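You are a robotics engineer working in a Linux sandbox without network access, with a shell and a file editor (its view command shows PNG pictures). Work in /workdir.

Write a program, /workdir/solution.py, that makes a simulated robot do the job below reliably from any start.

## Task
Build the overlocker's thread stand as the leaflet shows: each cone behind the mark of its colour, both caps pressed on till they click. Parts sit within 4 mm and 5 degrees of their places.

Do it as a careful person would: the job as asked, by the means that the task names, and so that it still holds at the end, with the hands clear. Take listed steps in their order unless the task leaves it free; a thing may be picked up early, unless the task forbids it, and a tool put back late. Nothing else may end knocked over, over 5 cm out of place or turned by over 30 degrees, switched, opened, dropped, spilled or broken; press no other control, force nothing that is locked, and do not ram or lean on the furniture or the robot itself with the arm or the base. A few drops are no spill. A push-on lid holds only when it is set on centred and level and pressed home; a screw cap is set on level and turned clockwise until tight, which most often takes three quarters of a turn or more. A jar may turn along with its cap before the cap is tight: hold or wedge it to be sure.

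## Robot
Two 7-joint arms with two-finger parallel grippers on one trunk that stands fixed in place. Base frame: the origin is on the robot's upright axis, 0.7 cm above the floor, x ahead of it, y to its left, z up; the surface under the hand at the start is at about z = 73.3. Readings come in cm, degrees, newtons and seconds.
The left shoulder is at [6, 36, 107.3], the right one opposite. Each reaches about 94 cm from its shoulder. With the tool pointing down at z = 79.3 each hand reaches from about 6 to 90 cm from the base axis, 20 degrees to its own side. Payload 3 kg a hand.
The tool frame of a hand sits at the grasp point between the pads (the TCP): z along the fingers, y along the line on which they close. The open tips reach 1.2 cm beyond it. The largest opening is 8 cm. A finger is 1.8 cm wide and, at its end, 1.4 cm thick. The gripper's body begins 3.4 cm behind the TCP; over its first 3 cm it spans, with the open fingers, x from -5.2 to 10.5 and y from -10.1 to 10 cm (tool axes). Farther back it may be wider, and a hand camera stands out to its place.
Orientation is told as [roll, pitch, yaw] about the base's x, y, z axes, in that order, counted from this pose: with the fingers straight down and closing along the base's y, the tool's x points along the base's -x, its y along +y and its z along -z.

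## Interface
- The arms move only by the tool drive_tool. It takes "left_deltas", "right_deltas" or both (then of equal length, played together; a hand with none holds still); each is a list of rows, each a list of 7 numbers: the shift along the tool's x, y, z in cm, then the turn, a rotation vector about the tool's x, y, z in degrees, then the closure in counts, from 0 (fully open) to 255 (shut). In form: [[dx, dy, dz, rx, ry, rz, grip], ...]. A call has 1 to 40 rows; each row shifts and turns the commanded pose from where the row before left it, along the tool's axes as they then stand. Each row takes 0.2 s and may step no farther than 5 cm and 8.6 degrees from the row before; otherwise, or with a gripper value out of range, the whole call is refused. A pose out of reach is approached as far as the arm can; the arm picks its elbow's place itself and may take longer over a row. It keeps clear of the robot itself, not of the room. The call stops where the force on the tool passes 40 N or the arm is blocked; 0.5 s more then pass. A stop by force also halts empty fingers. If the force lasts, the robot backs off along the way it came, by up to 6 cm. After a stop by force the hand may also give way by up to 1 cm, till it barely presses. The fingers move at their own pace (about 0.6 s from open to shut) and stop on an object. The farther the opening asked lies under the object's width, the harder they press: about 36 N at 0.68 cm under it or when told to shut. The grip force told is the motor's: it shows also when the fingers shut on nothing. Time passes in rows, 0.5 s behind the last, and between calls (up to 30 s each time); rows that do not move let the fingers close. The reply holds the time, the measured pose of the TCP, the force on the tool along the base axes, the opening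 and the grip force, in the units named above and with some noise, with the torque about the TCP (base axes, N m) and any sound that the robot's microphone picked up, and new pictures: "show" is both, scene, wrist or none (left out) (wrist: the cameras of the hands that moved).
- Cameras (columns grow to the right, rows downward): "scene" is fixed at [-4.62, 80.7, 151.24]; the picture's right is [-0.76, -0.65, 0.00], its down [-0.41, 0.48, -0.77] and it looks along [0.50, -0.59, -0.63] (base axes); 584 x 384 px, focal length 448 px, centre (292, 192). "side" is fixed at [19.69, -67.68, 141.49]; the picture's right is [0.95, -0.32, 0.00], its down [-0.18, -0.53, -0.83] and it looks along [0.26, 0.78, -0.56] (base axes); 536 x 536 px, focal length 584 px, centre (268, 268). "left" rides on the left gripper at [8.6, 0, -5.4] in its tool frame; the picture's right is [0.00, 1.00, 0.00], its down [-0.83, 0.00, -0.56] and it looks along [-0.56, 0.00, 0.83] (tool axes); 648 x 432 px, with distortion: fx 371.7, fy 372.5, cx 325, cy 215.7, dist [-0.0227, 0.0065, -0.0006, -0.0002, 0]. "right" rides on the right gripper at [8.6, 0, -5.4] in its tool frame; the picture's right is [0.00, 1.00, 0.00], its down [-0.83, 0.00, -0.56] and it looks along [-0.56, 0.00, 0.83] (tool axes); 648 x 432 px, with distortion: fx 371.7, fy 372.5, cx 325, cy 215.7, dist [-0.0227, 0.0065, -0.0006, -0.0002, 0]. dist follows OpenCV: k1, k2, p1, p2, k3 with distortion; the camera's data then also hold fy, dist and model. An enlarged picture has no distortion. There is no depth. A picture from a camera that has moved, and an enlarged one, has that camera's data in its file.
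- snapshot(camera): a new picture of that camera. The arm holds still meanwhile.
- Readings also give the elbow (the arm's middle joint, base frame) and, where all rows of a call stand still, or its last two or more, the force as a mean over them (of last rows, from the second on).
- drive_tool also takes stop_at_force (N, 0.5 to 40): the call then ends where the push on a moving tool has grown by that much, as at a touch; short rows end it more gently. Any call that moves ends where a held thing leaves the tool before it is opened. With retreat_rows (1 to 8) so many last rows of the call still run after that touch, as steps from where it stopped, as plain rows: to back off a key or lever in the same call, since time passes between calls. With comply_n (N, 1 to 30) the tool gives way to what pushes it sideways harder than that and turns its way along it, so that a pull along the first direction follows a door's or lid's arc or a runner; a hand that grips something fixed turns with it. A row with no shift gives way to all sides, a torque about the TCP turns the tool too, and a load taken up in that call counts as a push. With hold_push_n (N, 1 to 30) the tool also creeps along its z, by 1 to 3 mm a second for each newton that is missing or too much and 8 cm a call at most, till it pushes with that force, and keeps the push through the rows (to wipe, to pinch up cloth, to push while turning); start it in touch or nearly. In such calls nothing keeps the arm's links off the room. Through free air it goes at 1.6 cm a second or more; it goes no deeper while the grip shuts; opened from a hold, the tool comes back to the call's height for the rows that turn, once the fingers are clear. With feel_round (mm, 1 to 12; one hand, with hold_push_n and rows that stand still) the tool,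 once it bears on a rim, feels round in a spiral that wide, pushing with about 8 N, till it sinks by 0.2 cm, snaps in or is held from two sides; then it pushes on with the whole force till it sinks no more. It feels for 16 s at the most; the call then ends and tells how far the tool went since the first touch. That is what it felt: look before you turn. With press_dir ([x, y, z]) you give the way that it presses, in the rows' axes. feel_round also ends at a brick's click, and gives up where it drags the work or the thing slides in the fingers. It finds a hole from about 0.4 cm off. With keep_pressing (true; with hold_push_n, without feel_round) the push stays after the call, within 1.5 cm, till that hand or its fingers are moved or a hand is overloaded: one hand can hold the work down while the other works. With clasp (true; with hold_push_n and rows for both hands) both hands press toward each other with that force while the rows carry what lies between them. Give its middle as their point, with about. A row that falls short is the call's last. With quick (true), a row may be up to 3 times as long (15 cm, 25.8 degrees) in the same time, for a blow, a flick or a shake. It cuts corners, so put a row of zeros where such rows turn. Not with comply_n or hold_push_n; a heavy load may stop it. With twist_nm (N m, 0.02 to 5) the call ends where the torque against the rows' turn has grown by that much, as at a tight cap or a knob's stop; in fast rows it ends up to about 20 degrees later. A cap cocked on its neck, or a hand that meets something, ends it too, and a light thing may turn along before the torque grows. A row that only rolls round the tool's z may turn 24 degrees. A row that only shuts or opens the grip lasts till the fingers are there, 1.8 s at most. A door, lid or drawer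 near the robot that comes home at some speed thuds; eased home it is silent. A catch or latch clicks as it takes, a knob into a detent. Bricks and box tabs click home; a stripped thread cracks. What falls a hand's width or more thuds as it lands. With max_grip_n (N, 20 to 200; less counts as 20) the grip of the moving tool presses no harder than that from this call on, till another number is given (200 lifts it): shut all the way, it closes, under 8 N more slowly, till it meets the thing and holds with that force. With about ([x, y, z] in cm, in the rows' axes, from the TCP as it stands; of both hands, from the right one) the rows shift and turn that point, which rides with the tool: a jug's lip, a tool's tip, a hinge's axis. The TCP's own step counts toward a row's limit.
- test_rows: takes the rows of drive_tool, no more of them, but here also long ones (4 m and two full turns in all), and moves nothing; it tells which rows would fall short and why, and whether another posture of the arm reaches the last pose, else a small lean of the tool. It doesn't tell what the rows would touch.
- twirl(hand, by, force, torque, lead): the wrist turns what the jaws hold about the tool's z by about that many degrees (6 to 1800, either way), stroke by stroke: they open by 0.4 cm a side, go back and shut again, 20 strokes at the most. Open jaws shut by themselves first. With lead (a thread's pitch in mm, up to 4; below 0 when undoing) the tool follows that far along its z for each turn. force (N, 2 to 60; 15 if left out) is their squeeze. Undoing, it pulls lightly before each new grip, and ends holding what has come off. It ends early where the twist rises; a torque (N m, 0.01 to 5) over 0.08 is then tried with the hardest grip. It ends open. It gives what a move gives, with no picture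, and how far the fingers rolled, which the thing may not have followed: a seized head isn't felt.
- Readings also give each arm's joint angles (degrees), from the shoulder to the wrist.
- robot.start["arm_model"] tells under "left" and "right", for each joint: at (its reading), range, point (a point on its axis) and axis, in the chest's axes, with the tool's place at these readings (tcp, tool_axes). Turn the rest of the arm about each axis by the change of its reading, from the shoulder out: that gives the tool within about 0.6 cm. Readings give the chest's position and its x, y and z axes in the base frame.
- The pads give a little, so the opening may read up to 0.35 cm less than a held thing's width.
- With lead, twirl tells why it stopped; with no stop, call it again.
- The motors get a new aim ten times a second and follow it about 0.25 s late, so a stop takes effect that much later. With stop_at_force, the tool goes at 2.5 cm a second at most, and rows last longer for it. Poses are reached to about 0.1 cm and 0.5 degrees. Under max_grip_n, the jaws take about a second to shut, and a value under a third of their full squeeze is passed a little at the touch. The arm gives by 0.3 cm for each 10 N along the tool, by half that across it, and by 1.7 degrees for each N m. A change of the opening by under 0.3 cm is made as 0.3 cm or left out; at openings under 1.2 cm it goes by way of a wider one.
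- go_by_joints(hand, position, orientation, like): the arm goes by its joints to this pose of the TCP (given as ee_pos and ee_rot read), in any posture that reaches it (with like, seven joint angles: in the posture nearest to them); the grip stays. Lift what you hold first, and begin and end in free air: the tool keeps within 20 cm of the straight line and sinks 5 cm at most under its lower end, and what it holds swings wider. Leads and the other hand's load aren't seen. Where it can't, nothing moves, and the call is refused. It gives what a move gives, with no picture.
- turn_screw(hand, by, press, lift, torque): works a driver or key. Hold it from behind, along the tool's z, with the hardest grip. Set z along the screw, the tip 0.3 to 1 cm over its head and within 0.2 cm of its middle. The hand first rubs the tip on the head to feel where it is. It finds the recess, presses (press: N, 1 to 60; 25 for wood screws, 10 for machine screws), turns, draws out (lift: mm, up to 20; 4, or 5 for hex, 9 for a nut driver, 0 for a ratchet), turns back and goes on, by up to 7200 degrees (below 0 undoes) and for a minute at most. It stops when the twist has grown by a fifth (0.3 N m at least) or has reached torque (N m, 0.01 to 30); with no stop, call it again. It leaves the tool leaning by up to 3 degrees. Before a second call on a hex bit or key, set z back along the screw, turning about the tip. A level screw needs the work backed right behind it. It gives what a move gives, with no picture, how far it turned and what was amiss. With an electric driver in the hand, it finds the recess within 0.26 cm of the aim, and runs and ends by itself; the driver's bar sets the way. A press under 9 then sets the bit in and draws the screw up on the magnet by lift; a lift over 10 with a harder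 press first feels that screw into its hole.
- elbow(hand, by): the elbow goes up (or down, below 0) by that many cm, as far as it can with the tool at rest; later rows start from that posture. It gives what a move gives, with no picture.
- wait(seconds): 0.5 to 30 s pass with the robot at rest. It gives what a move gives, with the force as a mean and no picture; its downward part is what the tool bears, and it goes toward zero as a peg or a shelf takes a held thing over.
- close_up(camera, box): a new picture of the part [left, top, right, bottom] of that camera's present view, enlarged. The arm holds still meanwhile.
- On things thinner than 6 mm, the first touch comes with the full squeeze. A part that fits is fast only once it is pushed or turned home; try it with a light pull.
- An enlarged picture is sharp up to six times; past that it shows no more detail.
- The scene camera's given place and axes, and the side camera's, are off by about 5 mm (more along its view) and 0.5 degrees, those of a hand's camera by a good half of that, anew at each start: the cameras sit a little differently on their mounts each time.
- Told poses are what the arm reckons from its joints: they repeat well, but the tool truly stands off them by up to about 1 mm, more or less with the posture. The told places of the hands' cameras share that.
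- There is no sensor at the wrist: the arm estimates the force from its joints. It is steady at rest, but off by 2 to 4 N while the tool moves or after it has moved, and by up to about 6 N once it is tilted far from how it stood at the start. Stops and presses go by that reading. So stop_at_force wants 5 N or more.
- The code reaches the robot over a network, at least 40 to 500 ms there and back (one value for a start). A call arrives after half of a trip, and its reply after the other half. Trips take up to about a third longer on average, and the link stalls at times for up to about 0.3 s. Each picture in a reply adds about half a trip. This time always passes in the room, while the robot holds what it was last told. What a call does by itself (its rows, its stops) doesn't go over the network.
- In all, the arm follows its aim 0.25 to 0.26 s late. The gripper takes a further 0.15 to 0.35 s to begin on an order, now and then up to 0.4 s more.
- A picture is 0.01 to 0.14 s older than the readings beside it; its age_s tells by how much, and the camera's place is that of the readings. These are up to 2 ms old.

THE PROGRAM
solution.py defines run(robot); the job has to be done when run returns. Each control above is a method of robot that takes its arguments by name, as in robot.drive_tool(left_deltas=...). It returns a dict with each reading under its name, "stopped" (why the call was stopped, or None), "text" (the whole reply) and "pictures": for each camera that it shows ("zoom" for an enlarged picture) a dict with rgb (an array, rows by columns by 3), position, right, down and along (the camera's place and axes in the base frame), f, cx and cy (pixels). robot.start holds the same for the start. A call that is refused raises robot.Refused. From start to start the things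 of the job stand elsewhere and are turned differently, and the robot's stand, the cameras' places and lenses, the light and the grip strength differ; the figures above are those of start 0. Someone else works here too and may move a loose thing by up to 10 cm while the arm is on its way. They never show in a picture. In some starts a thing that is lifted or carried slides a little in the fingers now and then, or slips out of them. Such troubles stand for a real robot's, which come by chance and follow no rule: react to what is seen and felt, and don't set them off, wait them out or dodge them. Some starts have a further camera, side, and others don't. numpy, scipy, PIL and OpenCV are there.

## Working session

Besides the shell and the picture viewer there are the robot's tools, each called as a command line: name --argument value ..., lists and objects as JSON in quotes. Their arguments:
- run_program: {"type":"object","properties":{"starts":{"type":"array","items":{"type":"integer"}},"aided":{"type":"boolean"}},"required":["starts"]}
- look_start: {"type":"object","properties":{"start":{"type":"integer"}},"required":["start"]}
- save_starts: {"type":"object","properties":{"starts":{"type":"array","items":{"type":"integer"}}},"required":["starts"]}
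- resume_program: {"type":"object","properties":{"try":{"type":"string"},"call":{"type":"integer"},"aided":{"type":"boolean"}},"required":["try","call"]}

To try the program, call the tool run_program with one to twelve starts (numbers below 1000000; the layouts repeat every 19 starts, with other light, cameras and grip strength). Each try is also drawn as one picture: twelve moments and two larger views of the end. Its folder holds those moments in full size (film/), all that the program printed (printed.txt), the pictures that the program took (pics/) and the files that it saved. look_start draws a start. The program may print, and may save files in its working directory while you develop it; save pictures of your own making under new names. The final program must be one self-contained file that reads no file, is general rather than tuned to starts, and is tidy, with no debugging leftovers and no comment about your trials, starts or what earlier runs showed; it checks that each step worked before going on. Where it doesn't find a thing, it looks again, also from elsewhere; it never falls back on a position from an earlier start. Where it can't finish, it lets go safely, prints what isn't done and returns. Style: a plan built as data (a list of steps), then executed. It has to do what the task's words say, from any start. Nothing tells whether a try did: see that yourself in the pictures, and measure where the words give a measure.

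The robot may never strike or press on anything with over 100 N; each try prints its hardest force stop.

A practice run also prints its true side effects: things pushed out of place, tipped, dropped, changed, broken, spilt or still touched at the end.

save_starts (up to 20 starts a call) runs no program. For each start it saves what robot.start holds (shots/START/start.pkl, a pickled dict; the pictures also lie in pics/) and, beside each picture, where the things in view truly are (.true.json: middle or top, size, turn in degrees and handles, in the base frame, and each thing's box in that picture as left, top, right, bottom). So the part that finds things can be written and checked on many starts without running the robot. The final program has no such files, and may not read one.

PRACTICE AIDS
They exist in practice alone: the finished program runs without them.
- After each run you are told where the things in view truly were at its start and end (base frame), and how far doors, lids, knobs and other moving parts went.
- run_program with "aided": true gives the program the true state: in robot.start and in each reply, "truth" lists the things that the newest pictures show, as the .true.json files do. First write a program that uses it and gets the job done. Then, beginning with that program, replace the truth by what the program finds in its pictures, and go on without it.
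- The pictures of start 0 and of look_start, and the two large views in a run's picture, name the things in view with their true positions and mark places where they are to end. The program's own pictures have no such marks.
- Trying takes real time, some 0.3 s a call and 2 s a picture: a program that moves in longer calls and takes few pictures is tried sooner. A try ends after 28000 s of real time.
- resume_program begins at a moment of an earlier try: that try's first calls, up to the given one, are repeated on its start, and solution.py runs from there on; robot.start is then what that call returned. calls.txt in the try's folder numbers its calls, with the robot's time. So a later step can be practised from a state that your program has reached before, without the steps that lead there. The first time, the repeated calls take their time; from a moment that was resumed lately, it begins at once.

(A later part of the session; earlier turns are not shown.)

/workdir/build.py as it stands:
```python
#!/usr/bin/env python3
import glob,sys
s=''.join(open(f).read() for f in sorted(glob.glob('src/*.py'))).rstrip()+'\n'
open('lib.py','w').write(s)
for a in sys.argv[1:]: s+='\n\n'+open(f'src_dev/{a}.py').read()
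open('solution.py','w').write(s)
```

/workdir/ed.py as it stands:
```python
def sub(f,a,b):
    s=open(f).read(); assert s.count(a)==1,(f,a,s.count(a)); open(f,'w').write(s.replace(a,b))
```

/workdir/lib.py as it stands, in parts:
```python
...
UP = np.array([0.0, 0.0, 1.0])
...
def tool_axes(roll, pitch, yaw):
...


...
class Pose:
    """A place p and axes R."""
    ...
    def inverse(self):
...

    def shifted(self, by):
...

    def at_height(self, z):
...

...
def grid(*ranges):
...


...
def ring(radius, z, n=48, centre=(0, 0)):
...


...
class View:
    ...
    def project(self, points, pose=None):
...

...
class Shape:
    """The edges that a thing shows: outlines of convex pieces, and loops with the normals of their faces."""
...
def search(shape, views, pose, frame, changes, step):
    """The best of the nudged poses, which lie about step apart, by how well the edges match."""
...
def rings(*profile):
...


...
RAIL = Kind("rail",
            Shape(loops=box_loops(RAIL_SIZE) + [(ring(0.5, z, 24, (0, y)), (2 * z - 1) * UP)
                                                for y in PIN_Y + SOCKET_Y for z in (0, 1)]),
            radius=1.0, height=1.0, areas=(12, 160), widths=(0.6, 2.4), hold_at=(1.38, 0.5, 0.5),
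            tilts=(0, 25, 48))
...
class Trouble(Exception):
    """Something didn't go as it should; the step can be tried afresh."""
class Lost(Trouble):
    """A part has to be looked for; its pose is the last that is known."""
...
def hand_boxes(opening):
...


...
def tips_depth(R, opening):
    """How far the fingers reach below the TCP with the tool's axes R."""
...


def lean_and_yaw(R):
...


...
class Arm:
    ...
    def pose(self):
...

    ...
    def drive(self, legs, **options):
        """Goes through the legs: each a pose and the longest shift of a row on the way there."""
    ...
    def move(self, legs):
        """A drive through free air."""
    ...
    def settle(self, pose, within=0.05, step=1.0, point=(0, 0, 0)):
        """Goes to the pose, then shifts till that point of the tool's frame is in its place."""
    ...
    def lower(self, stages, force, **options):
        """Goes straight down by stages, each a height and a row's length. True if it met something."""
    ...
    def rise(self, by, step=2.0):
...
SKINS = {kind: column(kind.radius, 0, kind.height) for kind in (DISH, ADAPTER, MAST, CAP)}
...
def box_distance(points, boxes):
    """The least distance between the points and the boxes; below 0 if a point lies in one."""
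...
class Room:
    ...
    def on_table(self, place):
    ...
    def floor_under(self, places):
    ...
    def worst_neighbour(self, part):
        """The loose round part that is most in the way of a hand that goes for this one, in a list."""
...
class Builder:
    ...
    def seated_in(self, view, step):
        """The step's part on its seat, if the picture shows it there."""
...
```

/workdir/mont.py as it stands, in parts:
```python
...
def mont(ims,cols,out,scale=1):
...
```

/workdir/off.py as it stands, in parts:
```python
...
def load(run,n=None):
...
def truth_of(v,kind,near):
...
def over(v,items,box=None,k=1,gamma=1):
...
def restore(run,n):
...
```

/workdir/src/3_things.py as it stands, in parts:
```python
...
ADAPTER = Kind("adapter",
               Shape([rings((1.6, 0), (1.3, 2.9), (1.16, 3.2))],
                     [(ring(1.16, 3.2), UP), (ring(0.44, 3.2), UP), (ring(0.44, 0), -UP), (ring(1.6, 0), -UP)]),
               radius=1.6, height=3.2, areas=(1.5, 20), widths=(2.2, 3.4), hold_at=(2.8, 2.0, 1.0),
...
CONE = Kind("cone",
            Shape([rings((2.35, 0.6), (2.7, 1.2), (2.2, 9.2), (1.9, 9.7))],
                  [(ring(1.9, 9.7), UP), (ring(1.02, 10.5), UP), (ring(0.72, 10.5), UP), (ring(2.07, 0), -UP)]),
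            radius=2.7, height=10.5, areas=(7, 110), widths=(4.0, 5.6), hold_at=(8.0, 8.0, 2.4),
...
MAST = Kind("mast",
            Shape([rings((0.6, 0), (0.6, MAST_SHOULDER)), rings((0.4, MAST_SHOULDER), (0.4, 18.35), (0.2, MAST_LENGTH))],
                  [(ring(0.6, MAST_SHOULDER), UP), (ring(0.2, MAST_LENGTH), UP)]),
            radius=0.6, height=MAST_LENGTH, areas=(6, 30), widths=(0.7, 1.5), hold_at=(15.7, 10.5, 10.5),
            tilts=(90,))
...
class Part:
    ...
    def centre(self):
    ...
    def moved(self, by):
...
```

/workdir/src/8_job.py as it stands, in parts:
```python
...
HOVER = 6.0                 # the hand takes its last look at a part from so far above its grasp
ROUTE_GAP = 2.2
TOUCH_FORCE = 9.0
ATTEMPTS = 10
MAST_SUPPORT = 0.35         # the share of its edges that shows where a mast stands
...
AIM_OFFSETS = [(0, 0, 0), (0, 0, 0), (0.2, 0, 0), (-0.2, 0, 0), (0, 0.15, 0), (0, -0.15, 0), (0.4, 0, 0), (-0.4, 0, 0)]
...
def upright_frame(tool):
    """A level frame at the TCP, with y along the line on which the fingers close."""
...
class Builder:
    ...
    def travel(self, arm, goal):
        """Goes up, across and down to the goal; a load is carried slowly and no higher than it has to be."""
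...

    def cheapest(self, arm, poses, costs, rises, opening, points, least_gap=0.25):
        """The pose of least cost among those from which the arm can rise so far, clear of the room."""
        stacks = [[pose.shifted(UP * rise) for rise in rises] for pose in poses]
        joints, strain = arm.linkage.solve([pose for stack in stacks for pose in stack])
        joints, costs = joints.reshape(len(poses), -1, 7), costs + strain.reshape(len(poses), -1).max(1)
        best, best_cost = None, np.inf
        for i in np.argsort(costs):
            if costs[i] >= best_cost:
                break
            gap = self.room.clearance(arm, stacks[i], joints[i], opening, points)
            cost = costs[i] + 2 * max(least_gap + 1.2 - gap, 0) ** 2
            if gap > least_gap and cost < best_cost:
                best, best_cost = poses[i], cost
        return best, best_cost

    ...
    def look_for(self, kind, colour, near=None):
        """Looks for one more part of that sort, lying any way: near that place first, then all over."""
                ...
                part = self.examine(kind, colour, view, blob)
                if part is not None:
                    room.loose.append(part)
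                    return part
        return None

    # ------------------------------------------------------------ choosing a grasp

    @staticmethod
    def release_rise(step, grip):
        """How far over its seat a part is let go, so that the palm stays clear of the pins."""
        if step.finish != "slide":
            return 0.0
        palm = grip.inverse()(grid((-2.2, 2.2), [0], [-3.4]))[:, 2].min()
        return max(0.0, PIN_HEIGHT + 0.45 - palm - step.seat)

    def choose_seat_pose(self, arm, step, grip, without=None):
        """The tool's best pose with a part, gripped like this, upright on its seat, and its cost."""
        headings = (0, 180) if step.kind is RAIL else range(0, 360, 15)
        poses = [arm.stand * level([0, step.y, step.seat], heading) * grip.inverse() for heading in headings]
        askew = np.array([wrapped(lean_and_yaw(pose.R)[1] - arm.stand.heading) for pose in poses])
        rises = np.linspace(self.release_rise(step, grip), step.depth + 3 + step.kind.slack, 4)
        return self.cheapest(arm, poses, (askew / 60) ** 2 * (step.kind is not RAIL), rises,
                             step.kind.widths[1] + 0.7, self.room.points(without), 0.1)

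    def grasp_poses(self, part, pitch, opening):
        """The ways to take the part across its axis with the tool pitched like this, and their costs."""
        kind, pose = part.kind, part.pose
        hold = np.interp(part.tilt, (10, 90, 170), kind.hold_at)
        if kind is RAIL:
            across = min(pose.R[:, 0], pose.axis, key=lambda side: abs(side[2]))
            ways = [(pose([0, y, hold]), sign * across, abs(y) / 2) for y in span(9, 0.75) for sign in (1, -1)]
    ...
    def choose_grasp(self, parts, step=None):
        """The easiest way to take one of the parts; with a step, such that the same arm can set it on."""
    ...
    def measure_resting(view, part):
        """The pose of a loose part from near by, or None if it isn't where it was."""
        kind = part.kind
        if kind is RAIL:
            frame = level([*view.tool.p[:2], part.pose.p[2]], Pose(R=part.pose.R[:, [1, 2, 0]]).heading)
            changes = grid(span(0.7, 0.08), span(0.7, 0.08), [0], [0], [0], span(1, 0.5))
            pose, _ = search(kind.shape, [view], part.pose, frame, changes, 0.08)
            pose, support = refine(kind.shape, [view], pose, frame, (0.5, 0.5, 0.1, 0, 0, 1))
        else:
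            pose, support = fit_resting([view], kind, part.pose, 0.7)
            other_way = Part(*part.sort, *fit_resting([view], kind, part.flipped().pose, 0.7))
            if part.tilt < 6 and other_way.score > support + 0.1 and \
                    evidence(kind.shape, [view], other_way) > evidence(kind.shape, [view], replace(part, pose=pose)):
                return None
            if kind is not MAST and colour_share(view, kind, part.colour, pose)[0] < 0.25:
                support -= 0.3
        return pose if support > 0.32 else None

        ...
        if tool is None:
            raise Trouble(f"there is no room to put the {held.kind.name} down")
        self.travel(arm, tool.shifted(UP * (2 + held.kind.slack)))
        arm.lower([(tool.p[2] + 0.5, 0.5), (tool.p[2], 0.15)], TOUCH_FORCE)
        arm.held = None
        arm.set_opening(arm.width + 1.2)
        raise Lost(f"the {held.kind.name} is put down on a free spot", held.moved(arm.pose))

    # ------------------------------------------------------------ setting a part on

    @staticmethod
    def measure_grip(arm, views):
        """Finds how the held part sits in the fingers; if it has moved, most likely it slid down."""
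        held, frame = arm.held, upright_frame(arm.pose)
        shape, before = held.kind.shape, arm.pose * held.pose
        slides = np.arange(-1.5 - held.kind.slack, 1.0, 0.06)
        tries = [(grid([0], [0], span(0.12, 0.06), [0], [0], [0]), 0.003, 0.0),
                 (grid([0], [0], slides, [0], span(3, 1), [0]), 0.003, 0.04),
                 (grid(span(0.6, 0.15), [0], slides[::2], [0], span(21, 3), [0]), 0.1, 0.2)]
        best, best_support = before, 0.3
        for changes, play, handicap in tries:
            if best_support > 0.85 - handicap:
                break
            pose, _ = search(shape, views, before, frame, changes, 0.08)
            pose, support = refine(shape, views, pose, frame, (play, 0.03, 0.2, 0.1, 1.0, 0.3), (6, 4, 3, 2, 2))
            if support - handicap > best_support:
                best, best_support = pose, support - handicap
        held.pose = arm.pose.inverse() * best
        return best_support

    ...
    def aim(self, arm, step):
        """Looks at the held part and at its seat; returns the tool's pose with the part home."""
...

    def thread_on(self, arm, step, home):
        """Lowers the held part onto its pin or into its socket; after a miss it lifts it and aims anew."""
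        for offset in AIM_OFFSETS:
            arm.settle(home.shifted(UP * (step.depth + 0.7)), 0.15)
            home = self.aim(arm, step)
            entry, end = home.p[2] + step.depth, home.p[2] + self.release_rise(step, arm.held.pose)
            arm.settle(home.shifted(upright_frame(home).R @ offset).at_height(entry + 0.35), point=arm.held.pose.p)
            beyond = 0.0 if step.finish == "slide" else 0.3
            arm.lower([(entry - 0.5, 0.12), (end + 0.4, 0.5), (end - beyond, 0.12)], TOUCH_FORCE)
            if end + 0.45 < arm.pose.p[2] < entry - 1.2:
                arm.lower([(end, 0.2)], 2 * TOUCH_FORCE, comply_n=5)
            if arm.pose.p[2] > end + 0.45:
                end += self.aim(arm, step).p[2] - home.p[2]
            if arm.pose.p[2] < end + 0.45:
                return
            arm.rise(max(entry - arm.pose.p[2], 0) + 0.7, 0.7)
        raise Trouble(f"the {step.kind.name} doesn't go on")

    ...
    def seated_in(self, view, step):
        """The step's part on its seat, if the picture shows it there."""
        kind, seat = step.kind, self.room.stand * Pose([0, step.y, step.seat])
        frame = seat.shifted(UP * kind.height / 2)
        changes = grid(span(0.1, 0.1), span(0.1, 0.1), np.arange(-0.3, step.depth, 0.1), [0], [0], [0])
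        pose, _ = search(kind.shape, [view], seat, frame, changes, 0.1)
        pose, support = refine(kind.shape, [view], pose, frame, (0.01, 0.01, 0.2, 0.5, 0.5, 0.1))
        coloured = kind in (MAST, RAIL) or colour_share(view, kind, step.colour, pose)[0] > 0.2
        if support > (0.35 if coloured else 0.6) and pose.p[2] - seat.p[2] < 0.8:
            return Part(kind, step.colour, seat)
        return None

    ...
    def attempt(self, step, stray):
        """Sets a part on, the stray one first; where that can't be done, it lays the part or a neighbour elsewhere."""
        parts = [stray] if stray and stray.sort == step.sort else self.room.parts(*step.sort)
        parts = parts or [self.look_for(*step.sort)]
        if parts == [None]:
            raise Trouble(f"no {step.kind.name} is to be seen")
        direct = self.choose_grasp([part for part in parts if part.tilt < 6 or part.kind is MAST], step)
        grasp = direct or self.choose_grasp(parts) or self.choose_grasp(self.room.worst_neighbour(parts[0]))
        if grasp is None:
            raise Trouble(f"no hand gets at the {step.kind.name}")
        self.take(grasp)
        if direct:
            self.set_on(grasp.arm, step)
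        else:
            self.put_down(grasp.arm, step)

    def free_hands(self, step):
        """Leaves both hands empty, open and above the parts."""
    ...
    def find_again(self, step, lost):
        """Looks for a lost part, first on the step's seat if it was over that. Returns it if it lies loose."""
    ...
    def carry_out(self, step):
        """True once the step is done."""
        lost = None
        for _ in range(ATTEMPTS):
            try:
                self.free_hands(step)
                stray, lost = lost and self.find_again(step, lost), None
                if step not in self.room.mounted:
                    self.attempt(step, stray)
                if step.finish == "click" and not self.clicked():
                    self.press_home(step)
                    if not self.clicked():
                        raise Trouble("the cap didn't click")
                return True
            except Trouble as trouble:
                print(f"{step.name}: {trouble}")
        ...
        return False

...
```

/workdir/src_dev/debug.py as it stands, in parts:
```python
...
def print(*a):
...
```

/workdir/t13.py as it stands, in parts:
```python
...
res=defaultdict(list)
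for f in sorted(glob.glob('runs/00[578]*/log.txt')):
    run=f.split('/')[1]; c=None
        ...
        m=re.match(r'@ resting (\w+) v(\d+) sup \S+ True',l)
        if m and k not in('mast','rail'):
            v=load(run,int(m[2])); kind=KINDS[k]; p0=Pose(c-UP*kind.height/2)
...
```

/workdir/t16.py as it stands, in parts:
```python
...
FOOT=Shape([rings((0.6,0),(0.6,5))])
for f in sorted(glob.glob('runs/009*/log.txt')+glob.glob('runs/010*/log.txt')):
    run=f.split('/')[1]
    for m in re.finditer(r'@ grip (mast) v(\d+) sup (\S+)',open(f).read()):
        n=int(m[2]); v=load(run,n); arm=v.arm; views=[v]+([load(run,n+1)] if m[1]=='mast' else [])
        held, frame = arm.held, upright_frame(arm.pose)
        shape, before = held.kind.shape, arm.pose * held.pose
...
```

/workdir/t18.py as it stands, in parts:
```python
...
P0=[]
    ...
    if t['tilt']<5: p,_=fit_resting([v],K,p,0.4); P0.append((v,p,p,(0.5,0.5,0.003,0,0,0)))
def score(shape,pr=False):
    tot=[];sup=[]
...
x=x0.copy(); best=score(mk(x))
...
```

```bash
cd /workdir && sed -i "s#glob.glob('runs/00\[578\]\*/log.txt')#glob.glob('runs/009*/log.txt')+glob.glob('runs/010*/log.txt')#; s#if m and k not in('mast','rail'):#if m and k not in('mast','rail') and 'truetilt 0' in l:#" t13.py && python3 t13.py; grep -n "=== dish on pin 1" -A75 runs/010_start41/log.txt | sed -E 's/q \[[^]]*\]//' | cut -c1-170 | head -50
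```

```text
dish 58 sup [0.77 0.93 0.97] flip sup [0.53 0.69] ev [4.15 8.14] diff [3.65 4.18 4.27 4.38 5.09]
adapter 53 sup [0.45 0.47 0.59] flip sup [0.35 0.44] ev [-0.21  0.86] diff [0.83 0.91 0.94 1.   1.12]
cone 53 sup [0.67 0.76 0.8 ] flip sup [0.22 0.31] ev [2.89 4.64] diff [6.79 6.99 7.43 7.44 7.47]
cap 26 sup [0.34 0.97 0.99] flip sup [0.58 0.68] ev [-0.21  2.09] diff [-0.48  1.49  1.53  1.6   1.63]
0.9937499761581421 0.49563390016555786 7.009169190890435 0.6162527274180769
0.6667119264602661 0.8794681429862976 0.8231348986048229 4.97260460493666
39:@ === dish on pin 1 cpu 9
40-@ take left dish [46.86 -4.69 73.95] tilt 0 open 6.9 lean,yaw [ 0. 12.  0.] -30 cost 3.3
41-   #38 95.2 l16  [46.85, -4.68, 80.86] [0.1, 12.1, -29.9] F [0.2, 0.5, -0.1] w 7.99 0.1   
42-@ resting dish v39 sup 0.94 True tilt 0.0 err [ 0.03 -0.04  0.05] truetilt 0 moved [0.08 0.05 0.  ]
43-   #40 97.1 l5  [46.93, -4.61, 76.9] [0.1, 12.0, -29.9] F [0.3, 0.2, 1.6] w 6.9 0.0   
44-   #41 98.8 l5 {'stop_at_force': 9.0} [46.93, -4.65, 74.85] [0.1, 12.0, -29.9] F [0.3, -0.6, 0.4] w 6.9 0.1   
45-   #42 100.7 l2  [46.93, -4.63, 74.84] [0.1, 12.0, -29.9] F [0.3, -0.5, 0.3] w 5.3 42.8   
46-   #43 102.6 l6  [46.94, -4.63, 78.28] [0.1, 12.0, -29.9] F [0.3, -1.3, 2.0] w 5.24 38.5   
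47-   #44 107.7 l29  [56.32, 20.9, 88.86] [-0.1, 12.0, -5.6] F [0.6, -0.2, -1.5] w 0.0 7.3  STOP stopped in row 21 (left hand): the held thing left the tool; the commande
48-   #45 108.7 l2  [56.32, 20.9, 88.86] [0.0, 12.0, -5.6] F [0.5, -0.8, -0.8] w 0.0 32.3   
49-@ !! dish on pin 1: the dish has slipped out of the fingers
50-   #46 110.2 l4  [56.32, 20.85, 94.81] [-0.1, 12.0, -5.5] F [-0.5, 0.4, -0.8] w 0.0 32.9   
51-   #47 112.0 l2  [56.33, 20.87, 94.86] [-0.1, 12.0, -5.6] F [-0.7, -0.2, -0.8] w 7.99 0.1   
52-   #48 114.5 l9  [62.05, 21.11, 100.53] [0.1, 30.1, 2.9] F [0.3, 0.3, -1.4] w 7.99 0.1   
53-   #50 118.7 l16  [56.4, 17.0, 91.38] [-0.2, 5.2, 62.8] F [-0.2, 1.2, 1.7] w 7.99 0.1   
54-   #52 123.0 l17  [63.75, 18.81, 89.96] [0.0, 34.9, 3.0] F [-0.6, -1.4, -0.4] w 7.99 0.0   
55-   #54 127.4 l17  [56.24, 19.68, 91.35] [0.0, 4.8, -57.0] F [1.1, -0.7, -0.3] w 7.99 0.0   
56-@ examine dish black v49 from 49 to 55 None
57-   #56 140.5 l24  [55.06, 16.66, 112.82] [0.1, 14.9, 72.9] F [-2.4, 0.6, 1.0] w 7.99 0.1   
58-   #58 143.5 l10  [55.96, 16.48, 91.36] [-0.2, 5.1, 62.9] F [-1.2, -0.9, 0.8] w 7.99 0.1   
59-   #60 147.8 l17  [63.3, 18.2, 89.96] [0.2, 34.9, 3.1] F [-0.6, -0.7, 0.3] w 7.99 0.1   
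60-   #62 152.2 l17  [55.82, 19.15, 91.31] [0.0, 5.0, -56.9] F [1.9, -1.3, 0.1] w 7.99 0.1   
61-@ examine dish black v57 from 57 to 63 (array([56.69, 18.52, 75.35]), 0.76, 'tilt 0.0 err [-0.01  0.02  0.05] truetilt 0')
62-@ take right cap [47.89 18.85 74.35] tilt 0 open 3.5 lean,yaw [0. 0. 0.] 20 cost -0.0
63-   #64 173.1 l21  [30.09, 70.32, 112.31] [0.0, -0.1, 25.0] F [1.2, -0.4, 0.1] w 7.99 0.1   
64-   #65 181.6 r39  [47.4, 18.95, 80.58] [-0.2, 0.0, 20.2] F [0.6, 0.3, -0.8] w 7.99 0.1   
65-@ resting cap v66 sup 1.00 True tilt 0.0 err [ 9.12 -3.99  0.05] truetilt 0 moved [-0.07 -0.04  0.  ]
66-   #67 183.3 r4  [47.82, 18.8, 77.35] [-0.4, 0.1, 20.2] F [2.4, -0.8, 0.8] w 3.5 0.1   
67-   #68 185.3 r6 {'stop_at_force': 9.0} [47.85, 18.73, 74.75] [-0.4, 0.1, 20.2] F [0.6, 0.9, -0.8] w 3.5 0.0   
68-   #69 186.6 r2  [47.84, 18.75, 74.77] [-0.4, 0.1, 20.2] F [0.5, 0.6, -0.7] w 1.9 41.6   
69-   #70 188.4 r6  [47.85, 18.77, 78.29] [-0.4, 0.1, 20.2] F [1.6, 0.0, -1.2] w 1.9 43.0   
70-   #71 197.7 r40  [45.8, 17.69, 80.72] [0.2, -0.2, 144.0] F [2.1, -0.6, 0.1] w 1.9 42.4   
71-   #72 205.2 r34  [44.22, 16.75, 77.28] [-0.2, 0.1, -117.0] F [1.0, 0.1, 0.8] w 1.9 42.3   
72-   #73 207.6 r9 {'stop_at_force': 9.0} [44.18, 16.75, 74.78] [-0.2, 0.1, -117.0] F [1.8, -0.5, 0.3] w 1.9 42.2   
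73-   #74 208.9 r2  [44.18, 16.75, 74.78] [-0.2, 0.1, -117.0] F [1.8, -0.5, 0.4] w 3.09 0.1   
74-@ !! dish on pin 1: the cap is put down on a free spot
75-   #75 210.3 r4  [44.18, 16.76, 80.76] [-0.2, 0.1, -117.0] F [1.7, -0.2, 0.4] w 3.09 0.1   
76-   #76 212.2 r2  [44.16, 16.78, 80.78] [-0.2, 0.1, -117.0] F [1.4, -0.1, 0.5] w 7.99 0.0   
77-   #77 220.9 r40  [49.88, 17.04, 100.48] [-0.2, 30.2, 3.2] F [1.8, -1.0, 0.7] w 7.99 0.1   
78-   #79 225.1 r16  [43.46, 15.34, 91.31] [-0.2, 5.0, 63.3] F [0.9, 0.0, 1.3] w 7.99 0.1   
79-   #81 230.2 r21  [52.93, 14.0, 88.55] [-0.1, 45.0, -16.9] F [1.9, -1.1, 1.2] w 7.99 0.1   
80-   #83 234.3 r16  [43.38, 17.99, 91.35] [0.0, 4.7, -56.9] F [1.5, -0.6, 0.4] w 7.99 0.1   
81-@ examine cap orange v78 from 78 to 84 (array([44.14, 16.72, 73.92]), 0.86, 'tilt 179.5 err [ 5.44 -6.08 -0.38] truetilt 0')
82-@ take left dish [64.55 15.04 73.95] tilt 0 open 6.9 lean,yaw [ 0. 12.  0.] 30 cost 3.5
83-   #85 250.3 r35  [30.56, -70.46, 112.51] [0.0, 0.1, -24.7] F [2.1, -0.3, 0.6] w 7.99 0.0   
84-   #86 256.2 l26  [64.6, 15.01, 80.84] [-0.1, 12.0, 29.8] F [0.6, -0.7, 0.9] w 7.99 0.1   
85-@ resting dish v87 sup 0.95 True tilt 0.0 err [-0.06  0.04  0.05] truetilt 0 moved [-0.01 -0.    0.  ]
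86-   #88 257.9 l4  [64.5, 15.05, 76.89] [-0.1, 11.9, 29.8] F [0.0, -0.2, 1.6] w 6.9 0.0   
87-   #89 259.5 l5 {'stop_at_force': 9.0} [64.54, 15.05, 74.85] [-0.1, 11.9, 29.8] F [0.7, 0.1, 0.1] w 6.9 0.1   
88-   #90 261.5 l2  [64.54, 15.05, 74.86] [-0.1, 11.9, 29.8] F [0.6, 0.0, 0.1] w 5.24 42.5   
```

```bash
cd /workdir && cat > t23.py <<'EOF'
from off import *
import lib,sys
from collections import defaultdict
res=defaultdict(list); last=[]
_r=lib.refine
def rf(*a,**k): r=_r(*a,**k); last.append(r); return r
lib.refine=rf
ims=[]
for f in sorted(sum((glob.glob(f'runs/{r}*/log.txt') for r in sys.argv[1].split(',')),[])):
    run=f.split('/')[1]
    for l in open(f):
        m=re.match(r'@ === (.*) cpu',l)
        if m: name=m[1]
        m=re.match(r'@ seated (\w+) (\w+) v(\d+)',l)
        if m:
            n=int(m[3]); b=restore(run,n); step=[s for s in b.plan if s.name==name][0]; v=load(run,n)
            r=b.seated_in(v,step); p,s=last[-1]; dz=b.room.stand.inverse()(p.p)[2]-step.seat
            res[m[1]].append((s,dz))
            if r is None or s<0.45 or abs(dz)>0.3:
                print(run,n,name,r is not None,f'{s:.2f} {dz:.2f}')
                h=90; x,y=np.clip(v.project(p(UP*step.kind.height/2)).astype(int),h,v.size-h); ims.append(over(v,[(step.kind.shape,p)],(x-h,y-h,x+h,y+h),1.6,0.8))
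for k,r in res.items():
    r=np.array(r); print(k,len(r),np.percentile(r[:,0],[0,5,50]),np.percentile(r[:,1],[0,5,50,95,100]))
if ims: mont(ims[:12],6,'v/a.jpg')
EOF
python3 t23.py 009,010
```

```text
009_start1 126 adapter on pin 1 True 0.59 0.32
009_start1 215 adapter on pin 4 True 0.43 0.15
009_start24 128 adapter on pin 1 True 0.71 0.38
009_start24 144 adapter on pin 2 True 0.69 0.35
009_start24 180 adapter on pin 4 True 0.80 0.47
009_start3 126 adapter on pin 1 True 0.74 0.36
009_start3 144 adapter on pin 2 True 0.62 0.42
009_start3 160 adapter on pin 3 True 0.67 0.36
009_start6 161 adapter on pin 3 True 0.56 0.34
009_start6 177 adapter on pin 4 True 0.61 0.35
010_start38 144 adapter on pin 2 True 0.38 0.00
010_start38 179 adapter on pin 4 True 0.70 0.31
010_start39 134 adapter on pin 1 True 0.69 0.32
010_start40 57 dish on pin 1 False 0.24 8.37
010_start40 59 dish on pin 1 False 0.24 5.94
010_start40 61 dish on pin 1 False 0.14 6.43
010_start40 192 adapter on pin 1 True 0.60 0.46
010_start40 210 adapter on pin 2 True 0.54 0.31
010_start40 229 adapter on pin 3 True 0.55 0.33
010_start40 246 adapter on pin 4 True 0.55 0.32
010_start41 122 dish on pin 2 False 0.56 0.88
010_start41 124 dish on pin 2 False 0.48 0.85
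010_start41 126 dish on pin 2 False 0.54 0.93
010_start41 127 dish on pin 2 True 0.54 0.67
010_start41 143 dish on pin 3 False 0.45 0.88
010_start41 145 dish on pin 3 False 0.52 0.82
010_start41 147 dish on pin 3 True 0.40 0.66
010_start42 175 adapter on pin 4 True 0.73 0.32
010_start43 140 adapter on pin 1 True 0.37 0.08
010_start43 175 adapter on pin 3 True 0.35 -0.03
010_start43 572 left cap False 0.18 0.70
010_start43 574 left cap False 0.21 0.46
010_start43 576 left cap False 0.40 1.12
010_start43 577 left cap False 0.35 1.13
010_start43 579 left cap False 0.18 0.70
010_start43 581 left cap False 0.31 1.10
010_start44 126 adapter on pin 1 True 0.76 0.57
010_start44 163 adapter on pin 3 True 0.63 0.39
010_start44 181 adapter on pin 4 True 0.50 0.36
010_start45 126 adapter on pin 1 True 0.54 0.32
010_start45 144 adapter on pin 2 True 0.61 0.33
010_start45 163 adapter on pin 3 True 0.70 0.41
010_start46 122 adapter on pin 1 True 0.71 0.41
010_start46 174 adapter on pin 4 True 0.44 0.08
dish 63 [0.14 0.4  0.86] [-0.18 -0.12 -0.01  0.92  8.37]
adapter 52 [0.35 0.41 0.6 ] [-0.03  0.03  0.29  0.44  0.57]
cone 52 [0.64 0.73 0.83] [-0.15 -0.11 -0.03  0.04  0.06]
mast 26 [0.69 0.7  0.77] [-0.28 -0.17 -0.03  0.03  0.08]
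rail 13 [0.83 0.86 0.9 ] [-0.09 -0.07 -0.    0.06  0.07]
cap 31 [0.18 0.19 0.94] [-0.02  0.    0.12  1.11  1.13]
```

View /workdir/v/a.jpg

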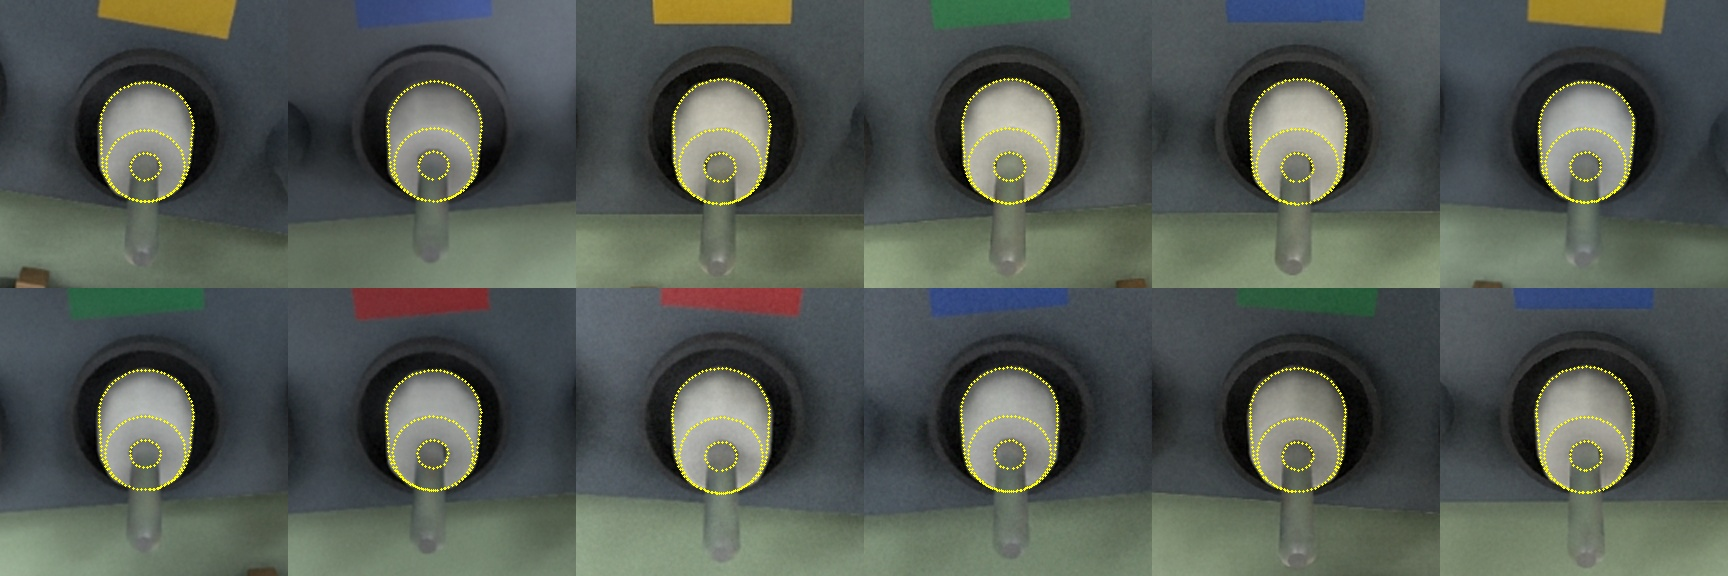

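```bash
cd /workdir && python3 - <<'EOF'
from ed import sub
sub('t18.py',"else:\n    x0","""elif kind=='adapter':
    x0=np.array([1.55,0.1,1.62,1.32,2.9,1.18,3.2,0.44])
    mk=lambda x:Shape([rings((x[0],0),(x[2],x[1]),(x[3],x[4]),(x[5],x[6]))],[(ring(x[5],x[6]),UP),(ring(x[7],x[6]),UP)])
elif kind=='cone':
    x0=np.array([2.35,0.6,2.7,1.2,2.2,9.2,1.9,9.7,1.02,0.72,10.5])
    mk=lambda x:Shape([rings(*x[:8].reshape(4,2))],[(ring(x[6],x[7]),UP),(ring(x[8],x[10]),UP),(ring(x[9],x[10]),UP)])
else:\n    x0""")
sub('t18.py',"def score(","""for f in sorted(glob.glob('runs/009*/log.txt')+glob.glob('runs/010*/log.txt')):
    m=re.search(rf'@ seated {kind} True v(\\d+)',open(f).read())
    if m:
        v=load(f.split('/')[1],int(m[1])); p=v.arm.stand*Pose([0,11.4,0.4]); P0.append((v,p,p,(0.03,0.03,0.001,0,0,0)))
def score(""")
EOF
export OMP_NUM_THREADS=1; (python3 t18.py adapter > /tmp/a.txt & python3 t18.py cone > /tmp/b.txt; wait; cat /tmp/a.txt /tmp/b.txt)
```

```text
[0.58 0.66 0.79 0.66 0.82 0.75 0.73 0.66 0.61 0.8  0.63 0.62 0.7  0.74 0.61 0.71 0.68 0.76 0.79 0.6  0.6  0.72 0.59 0.52 0.47 0.58 0.63 0.66 0.47 0.74 0.56 0.58 0.57 0.91 0.51 0.48 0.45 0.47 0.51
 0.49 0.45 0.41 0.5  0.56 0.4  0.5  0.46 0.44]
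[0.68 0.72 0.89 0.74 0.89 0.76 0.8  0.81 0.74 0.71 0.69 0.67 0.8  0.78 0.72 0.82 0.74 0.85 0.82 0.7  0.73 0.8  0.65 0.6  0.65 0.84 0.74 0.78 0.7  0.81 0.82 0.74 0.69 0.87 0.66 0.53 0.56 0.57 0.62
 0.59 0.55 0.57 0.51 0.62 0.5  0.54 0.55 0.51]
0.5878868312121507 0.6509732751897007
[1.59 0.14 1.66 1.36 2.94 1.18 3.24 0.44] 0.7212052440600996
[1.63 0.18 1.62 1.36 2.94 1.18 3.2  0.44] 0.7312490974204217
[1.63 0.2  1.64 1.36 2.94 1.2  3.18 0.44] 0.7418166029012444
[1.63 0.2  1.64 1.36 2.92 1.2  3.18 0.44] 0.7438604565310079
[1.63 0.21 1.64 1.36 2.92 1.19 3.19 0.44] 0.7451403161408763
[0.87 0.84 0.89 0.88 0.89 0.87 0.96 0.93 0.96 0.91 0.88 0.78 0.97 0.88 0.92 0.91 0.92 0.89 0.79 0.89 0.88 0.75 0.91 0.82 0.82 0.92 0.92 0.87 0.81 0.86 0.9  0.93 0.91 0.88 0.8  0.75 0.75 0.73 0.75
 0.71 0.74 0.74 0.72 0.75 0.72 0.69 0.72 0.77]
[0.98 0.84 0.96 0.94 0.98 0.94 0.86 0.94 0.99 0.89 0.93 0.92 0.99 0.95 0.97 0.96 0.96 0.76 0.8  0.84 0.74 0.82 0.78 0.84 0.77 0.75 0.84 0.84 0.78 0.66 0.82 0.87 0.78 0.77 0.86 0.86 0.84 0.87 0.77
 0.81 0.87 0.83 0.89 0.82 0.83 0.79 0.82]
[0.98 0.84 0.96 0.94 0.98 0.94 0.86 0.94 0.99 0.89 0.93 0.92 0.99 0.95 0.97 0.96 0.96 0.76 0.8  0.84 0.74 0.82 0.78 0.84 0.77 0.75 0.84 0.84 0.78 0.66 0.82 0.87 0.78 0.77 0.86 0.86 0.84 0.87 0.77
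 0.81 0.87 0.83 0.89 0.82 0.83 0.79 0.82]
0.7755988079998889 0.7755988079998889
[ 2.35  0.6   2.7   1.24  2.2   9.16  1.9   9.7   1.02  0.72 10.5 ] 0.7972366022895707
[ 2.31  0.6   2.7   1.28  2.2   9.12  1.9   9.7   1.02  0.72 10.5 ] 0.8143623629332235
[ 2.31  0.62  2.7   1.3   2.18  9.14  1.9   9.68  1.02  0.74 10.48] 0.8419215635818945
[ 2.31  0.62  2.7   1.32  2.18  9.14  1.9   9.68  1.02  0.74 10.48] 0.8462400648470216
[ 2.3   0.62  2.7   1.33  2.18  9.15  1.9   9.67  1.03  0.74 10.48] 0.8511450986795486
[1.   0.97 0.99 0.96 0.99 0.96 0.87 0.99 1.   0.97 0.97 0.98 1.   0.96 0.99 0.97 0.98 0.91 0.89 0.85 0.89 0.95 0.9  0.89 0.86 0.84 0.88 0.87 0.91 0.85 0.87 0.87 0.89 0.85 0.93 0.84 0.9  0.92 0.88
 0.85 0.88 0.86 0.89 0.85 0.89 0.87 0.89]
```

```bash
cd /workdir && python3 - <<'EOF'
from ed import sub
f='src/3_things.py'
sub(f,'''Shape([rings((1.6, 0), (1.3, 2.9), (1.16, 3.2))],
                     [(ring(1.16, 3.2), UP), (ring(0.44, 3.2), UP), (ring(0.44, 0), -UP), (ring(1.6, 0), -UP)]),''','''Shape([rings((1.65, 0), (1.36, 2.92), (1.19, 3.2))],
                     [(ring(1.19, 3.2), UP), (ring(0.44, 3.2), UP), (ring(0.44, 0), -UP), (ring(1.63, 0), -UP)]),''')
sub(f,'''rings((2.35, 0.6), (2.7, 1.2), (2.2, 9.2), (1.9, 9.7))],
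                  [(ring(1.9, 9.7), UP), (ring(1.02, 10.5), UP), (ring(0.72, 10.5), UP),''','''rings((2.3, 0.62), (2.7, 1.33), (2.18, 9.16), (1.9, 9.68))],
                  [(ring(1.9, 9.68), UP), (ring(1.03, 10.5), UP), (ring(0.74, 10.5), UP),''')
f='src/8_job.py'
sub(f,'''    def cheapest(self, arm, poses, costs, rises, opening, points, least_gap=0.25):
        """The pose of least cost among those from which the arm can rise so far, clear of the room."""
        stacks = [[pose.shifted(UP * rise) for rise in rises] for pose in poses]
''','''    def cheapest(self, arm, poses, costs, rises, opening, points, least_gap=0.25, shifts=()):
        """The pose of least cost among those from which the arm can rise and shift so far, clear of the room."""
        stacks = [[pose.shifted(by) for by in (*shifts, *np.outer(rises, UP))] for pose in poses]
''')
sub(f,'''    # ------------------------------------------------------------ setting a part on
''','''    def shoves(self, part):
        """The best way for each arm and direction to push the part with shut fingers: tool, cost, arm, direction."""
        room = self.room
        skin, points = part.pose(SKINS[part.kind]), room.points(part)
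        in_the_way = cKDTree(points[points[:, 2] > max(skin[:, 2].min() + 0.5, part.centre[2] - 0.5)])
        leans = grid((0, 20, -20, 40, 55), range(0, 360, 30))
        for way in ring(1, 0, 16) @ room.stand.R.T:
            gap = np.mean([min(in_the_way.query(skin + way * far)[0].min(), 3) for far in (1, 2, 3, 4, 6)])
            start = part.centre + way * (((skin - part.centre) @ way).min() - 2.3)
            floor = room.floor_under([start, start + way * SHOVE])
            turns = [tool_axes(0, pitch, room.stand.heading + yaw) for pitch, yaw in leans]
            poses = [Pose(start - R[:, 2], R).at_height(max(start[2], floor + tips_depth(R, 0) + 0.17)) for R in turns]
            clear = [box_distance(pose.inverse()(skin), hand_boxes(0)) > 0.2 for pose in poses]
            costs = np.where(clear, abs(leans[:, 0]) / 20 - 4 * gap, np.inf)
            for arm in self.arms * bool(room.on_table(part.centre + 2 * SHOVE * way)):
                yield *self.cheapest(arm, poses, costs, (0, 2, 4, HOVER, 12), 0, points, 0.15,
                                     np.outer((1, 0.7, 0.35), SHOVE * way)), arm, way

    def shove(self, part):
        """Pushes a part that no hand can take into the open, if there is a way to."""
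        tool, _, arm, way = min(self.shoves(part), key=lambda option: option[1], default=[None] * 4)
        if tool is None:
            return
        arm.opening = 0
        self.travel(arm, tool.shifted(UP * HOVER))
        arm.lower([(tool.p[2], 0.5)], TOUCH_FORCE)
        start = arm.command
        arm.drive([(start.shifted(SHOVE * way), 0.3)], stop_at_force=TOUCH_FORCE)
        arm.move([(start, 1.0)])
        self.room.loose.remove(part)
        raise Lost(f"the {part.kind.name} is pushed into the open", part.moved(Pose(SHOVE * way)))

    # ------------------------------------------------------------ setting a part on
''')
sub(f,'ROUTE_GAP = 2.2\n','ROUTE_GAP = 2.2\nSHOVE = 5.5\n')
sub(f,'''        parts = [stray] if stray and stray.sort == step.sort else self.room.parts(*step.sort)
        parts = parts or [self.look_for(*step.sort)]
        if parts == [None]:
            raise Trouble(f"no {step.kind.name} is to be seen")
        direct = self.choose_grasp([part for part in parts if part.tilt < 6 or part.kind is MAST], step)
        grasp = direct or self.choose_grasp(parts) or self.choose_grasp(self.room.worst_neighbour(parts[0]))
        if grasp is None:
            raise Trouble(f"no hand gets at the {step.kind.name}")
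''','''        parts = [stray] if stray in self.room.loose else self.room.parts(*step.sort) or [self.look_for(*step.sort)]
        if parts == [None]:
            raise Trouble(f"no {step.kind.name} is to be seen")
        direct = self.choose_grasp([part for part in parts if part.tilt < 6 or part.kind is MAST], step)
        grasp = direct or self.choose_grasp(parts)
        if grasp is None:
            self.shove(parts[0])
            grasp = self.choose_grasp(self.room.worst_neighbour(parts[0]))
        if grasp is None:
            self.room.loose.remove(parts[0])
            raise Lost(f"no hand gets at the {step.kind.name}", parts[0])
''')
sub(f,'''        lost = None
        for _ in range(ATTEMPTS):
            try:
                self.free_hands(step)
                stray, lost = lost and self.find_again(step, lost), None
''','''        lost = stray = None
        for _ in range(ATTEMPTS):
            try:
                self.free_hands(step)
                if lost:
                    found = self.find_again(step, lost)
                    stray, lost = found if lost.sort == step.sort else stray, None
''')
sub(f,'''        if support > (0.35 if coloured else 0.6) and pose.p[2] - seat.p[2] < 0.8:''','''        if support > (0.45 if coloured else 0.65) and pose.p[2] - seat.p[2] < 0.5:''')
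sub(f,'''    def thread_on(self, arm, step, home):
        """Lowers the held part onto its pin or into its socket; after a miss it lifts it and aims anew."""
        for offset in AIM_OFFSETS:
            arm.settle(home.shifted(UP * (step.depth + 0.7)), 0.15)
''','''    @staticmethod
    def close_in(arm, entry):
        """Brings the held part to just above its entry. If it touches on the way, it has slid down unseen."""
        z = entry.p[2] + 0.7
        arm.settle(entry.at_height(max(z, arm.pose.p[2])), 0.15)
        if arm.pose.p[2] > z + 0.15 and arm.lower([(z, 0.5)], TOUCH_FORCE):
            arm.held = arm.held.moved(Pose((entry.p[2] - arm.pose.p[2]) * arm.pose.R[2]))
            arm.rise(0.7, 0.7)

    def thread_on(self, arm, step, home):
        """Lowers the held part onto its pin or into its socket; after a miss it lifts it and aims anew."""
        # How far a mast has slid hardly shows, so it counts as in once it stops well below the socket's rim.
        leeway = step.depth - 0.8 if step.kind is MAST else 0.45
        for offset in AIM_OFFSETS:
            self.close_in(arm, home.shifted(UP * step.depth))
''')
sub(f,'''            if arm.pose.p[2] > end + 0.45:
                end += self.aim(arm, step).p[2] - home.p[2]
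            if arm.pose.p[2] < end + 0.45:
''','''            if arm.pose.p[2] > end + leeway:
                end += self.aim(arm, step).p[2] - home.p[2]
            if arm.pose.p[2] < end + leeway:
''')
EOF
./build.py; python3 t23.py 009,010 | tail -22; cat > t24.py <<'EOF'
# replays measure_grip
from off import *
import sys,lib
from collections import defaultdict
res=defaultdict(list)
for f in sorted(sum((glob.glob(f'runs/{r}*/log.txt') for r in sys.argv[1].split(',')),[])):
    run=f.split('/')[1]; prev=None
    for l in open(f):
        if l.startswith('@ take'): prev=None
        m=re.match(r'@ grip (\w+) v(\d+) sup (\S+)',l)
        if not m: continue
        n=int(m[2]); v=load(run,n); arm=v.arm; views=[v]+([load(run,n+1)] if m[1]=='mast' else [])
        if prev: arm.held.pose=prev
        s=Builder.measure_grip(arm,views); prev=arm.held.pose; c=(arm.pose*prev)(UP*arm.held.kind.height/2); t=truth_of(v,arm.held.kind,c); e=(c-t['centre'])@upright_frame(arm.pose).R if t else np.zeros(3)
        res[m[1]].append([s,*abs(e)])
        if (s<0.55 or abs(e).max()>0.2) and not (run=='010_start43' and m[1]=='mast'): print(run,n,m[1],f'{s:.2f}',e,t and t['tilt'])
for k,r in res.items():
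    r=np.array(r); print(k,len(r),np.percentile(r[:,0],[0,5,50]),np.percentile(r[:,1:],[50,90],0).ravel())
EOF
python3 t24.py 009,010
```

```text
010_start40 57 dish on pin 1 False 0.24 8.37
010_start40 59 dish on pin 1 False 0.24 5.94
010_start40 61 dish on pin 1 False 0.14 6.43
010_start41 122 dish on pin 2 False 0.56 0.88
010_start41 124 dish on pin 2 False 0.48 0.85
010_start41 126 dish on pin 2 False 0.54 0.93
010_start41 127 dish on pin 2 False 0.54 0.67
010_start41 143 dish on pin 3 False 0.45 0.88
010_start41 145 dish on pin 3 False 0.52 0.82
010_start41 147 dish on pin 3 False 0.40 0.66
010_start43 572 left cap False 0.18 0.70
010_start43 574 left cap False 0.21 0.46
010_start43 576 left cap False 0.40 1.12
010_start43 577 left cap False 0.35 1.13
010_start43 579 left cap False 0.18 0.70
010_start43 581 left cap False 0.31 1.10
dish 63 [0.14 0.4  0.86] [-0.18 -0.12 -0.01  0.92  8.37]
adapter 52 [0.57 0.61 0.71] [-0.13 -0.07  0.09  0.27  0.37]
cone 52 [0.67 0.71 0.87] [-0.13 -0.09 -0.    0.06  0.08]
mast 26 [0.69 0.7  0.77] [-0.28 -0.17 -0.03  0.03  0.08]
rail 13 [0.83 0.86 0.9 ] [-0.09 -0.07 -0.    0.06  0.07]
cap 31 [0.18 0.19 0.94] [-0.02  0.    0.12  1.11  1.13]
009_start1 446 cap 0.92 [  0.04 -34.37   3.57] 0
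009_start1 448 cap 0.95 [ -0.14 -34.33   1.71] 0
009_start24 337 cap 0.99 [  0.21 -34.29   3.65] 0
009_start24 339 cap 0.93 [  0.13 -34.36   1.86] 0
009_start3 313 cap 0.94 [19.01 10.5  22.66] 0
009_start3 315 cap 0.96 [18.84 10.44 20.94] 0
009_start4 346 cap 0.98 [ -2.71 -34.52   3.47] 0
009_start4 348 cap 0.95 [ -2.72 -34.41   1.83] 0
009_start6 299 rail 0.54 [-0.08  0.02  0.03] 0
009_start6 301 rail 0.53 [-0.13  0.03 -0.03] 0
009_start6 317 cap 0.97 [15.78 -0.49 22.52] 0
009_start6 319 cap 0.97 [15.78 -0.42 20.65] 0
010_start38 340 cap 0.98 [  2.8  -34.32   3.63] 0
010_start38 342 cap 0.91 [  2.9  -34.29   1.77] 0
010_start39 351 cap 0.94 [ -3.05 -34.09   3.68] 0
010_start39 353 cap 0.96 [ -3.18 -34.19   1.72] 0
010_start40 401 cap 0.94 [ -0.54 -34.35   3.64] 0
010_start40 403 cap 0.91 [ -0.76 -34.38   1.96] 0
010_start42 331 cap 0.97 [ -2.64 -34.46   3.47] 0
010_start42 333 cap 0.98 [ -3.07 -34.33   1.86] 0
010_start43 467 cap 0.50 [-0.09 -0.09  0.06] 91
010_start43 562 cap 0.31 [-0.22 -0.19 -0.76] 90
010_start43 564 cap 0.43 [-0.26 -0.13 -0.86] 90
010_start43 599 cap 1.00 [-11.8    6.55  22.36] 141
010_start43 601 cap 0.99 [-11.73   6.64  20.57] 141
010_start44 319 cap 0.97 [15.68 -0.69 22.57] 0
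010_start44 321 cap 0.95 [15.75 -0.65 20.72] 0
010_start45 341 cap 0.92 [ -0.04 -34.44   3.79] 0
010_start45 343 cap 0.89 [  0.1  -34.48   1.82] 0
010_start46 309 cap 0.91 [13.71 13.95 22.58] 0
010_start46 311 cap 0.82 [13.52 14.03 20.94] 0
dish 118 [0.78 0.81 0.89] [0.04 0.03 0.03 0.08 0.08 0.07]
adapter 104 [0.75 0.8  0.88] [0.04 0.03 0.04 0.09 0.1  0.08]
cone 106 [0.76 0.89 0.98] [0.03 0.04 0.04 0.08 0.09 0.08]
mast 69 [0.78 0.79 0.92] [0.04 0.04 0.04 0.09 0.11 2.2 ]
rail 26 [0.53 0.61 0.84] [0.07 0.03 0.03 0.13 0.06 0.07]
cap 71 [0.31 0.6  0.94] [ 0.06  0.09  0.08 13.52 34.36 20.72]
```

```bash
cd /workdir && python3 - <<'EOF'
from ed import sub
f='src/8_job.py'
sub(f,'best, best_support = before, 0.3','best, best_support = before, 0.45')
sub(f,'return pose if support > 0.32 else None','return pose if support > (0.32 if kind in (MAST, RAIL) else 0.42) else None')
EOF
./build.py debug; cat > t25.py <<'EOF'
from off import *
import time,sys
b=restore(sys.argv[1],int(sys.argv[2])); S=b.room.stand
p=min(b.room.loose,key=lambda p:abs(S.inverse()(p.centre)[0])+abs(S.inverse()(p.centre)[1])/9); print(p.kind.name,S.inverse()(p.centre))
t=time.time()
for tool,cost,arm,way in b.shoves(p):
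    if tool: print(arm.side,way@S.R,round(cost,1),S.inverse()(tool.p),lean_and_yaw(tool.R)[0]@upright_frame(tool).R,round(lean_and_yaw(tool.R)[1]-S.heading))
print(time.time()-t)
EOF
python3 t25.py 010_start41 66
```

```text
dish [-0.34  0.06  0.6 ]
right [ 1. -0.  0.] 1.7 [-5.98  0.06  1.77] [-0. 40.  0.] -180
right [0.92 0.38 0.  ] 4.5 [-5.59 -1.85  1.77] [-0. 40.  0.] -180
right [0.71 0.71 0.  ] 5.7 [-4.52 -3.47  1.77] [-0. 40.  0.] -180
right [0.38 0.92 0.  ] 5.6 [-2.9  -4.55  1.77] [-0. 40.  0.] -180
right [ 0.38 -0.92  0.  ] 4.9 [-2.89  4.67  1.77] [-0. 40.  0.] -180
right [ 0.71 -0.71  0.  ] 4.8 [-4.51  3.59  1.77] [-0. 40.  0.] -180
right [ 0.92 -0.38  0.  ] 2.3 [-5.6   1.98  1.77] [-0. 40.  0.] -180
5.807105302810669
```

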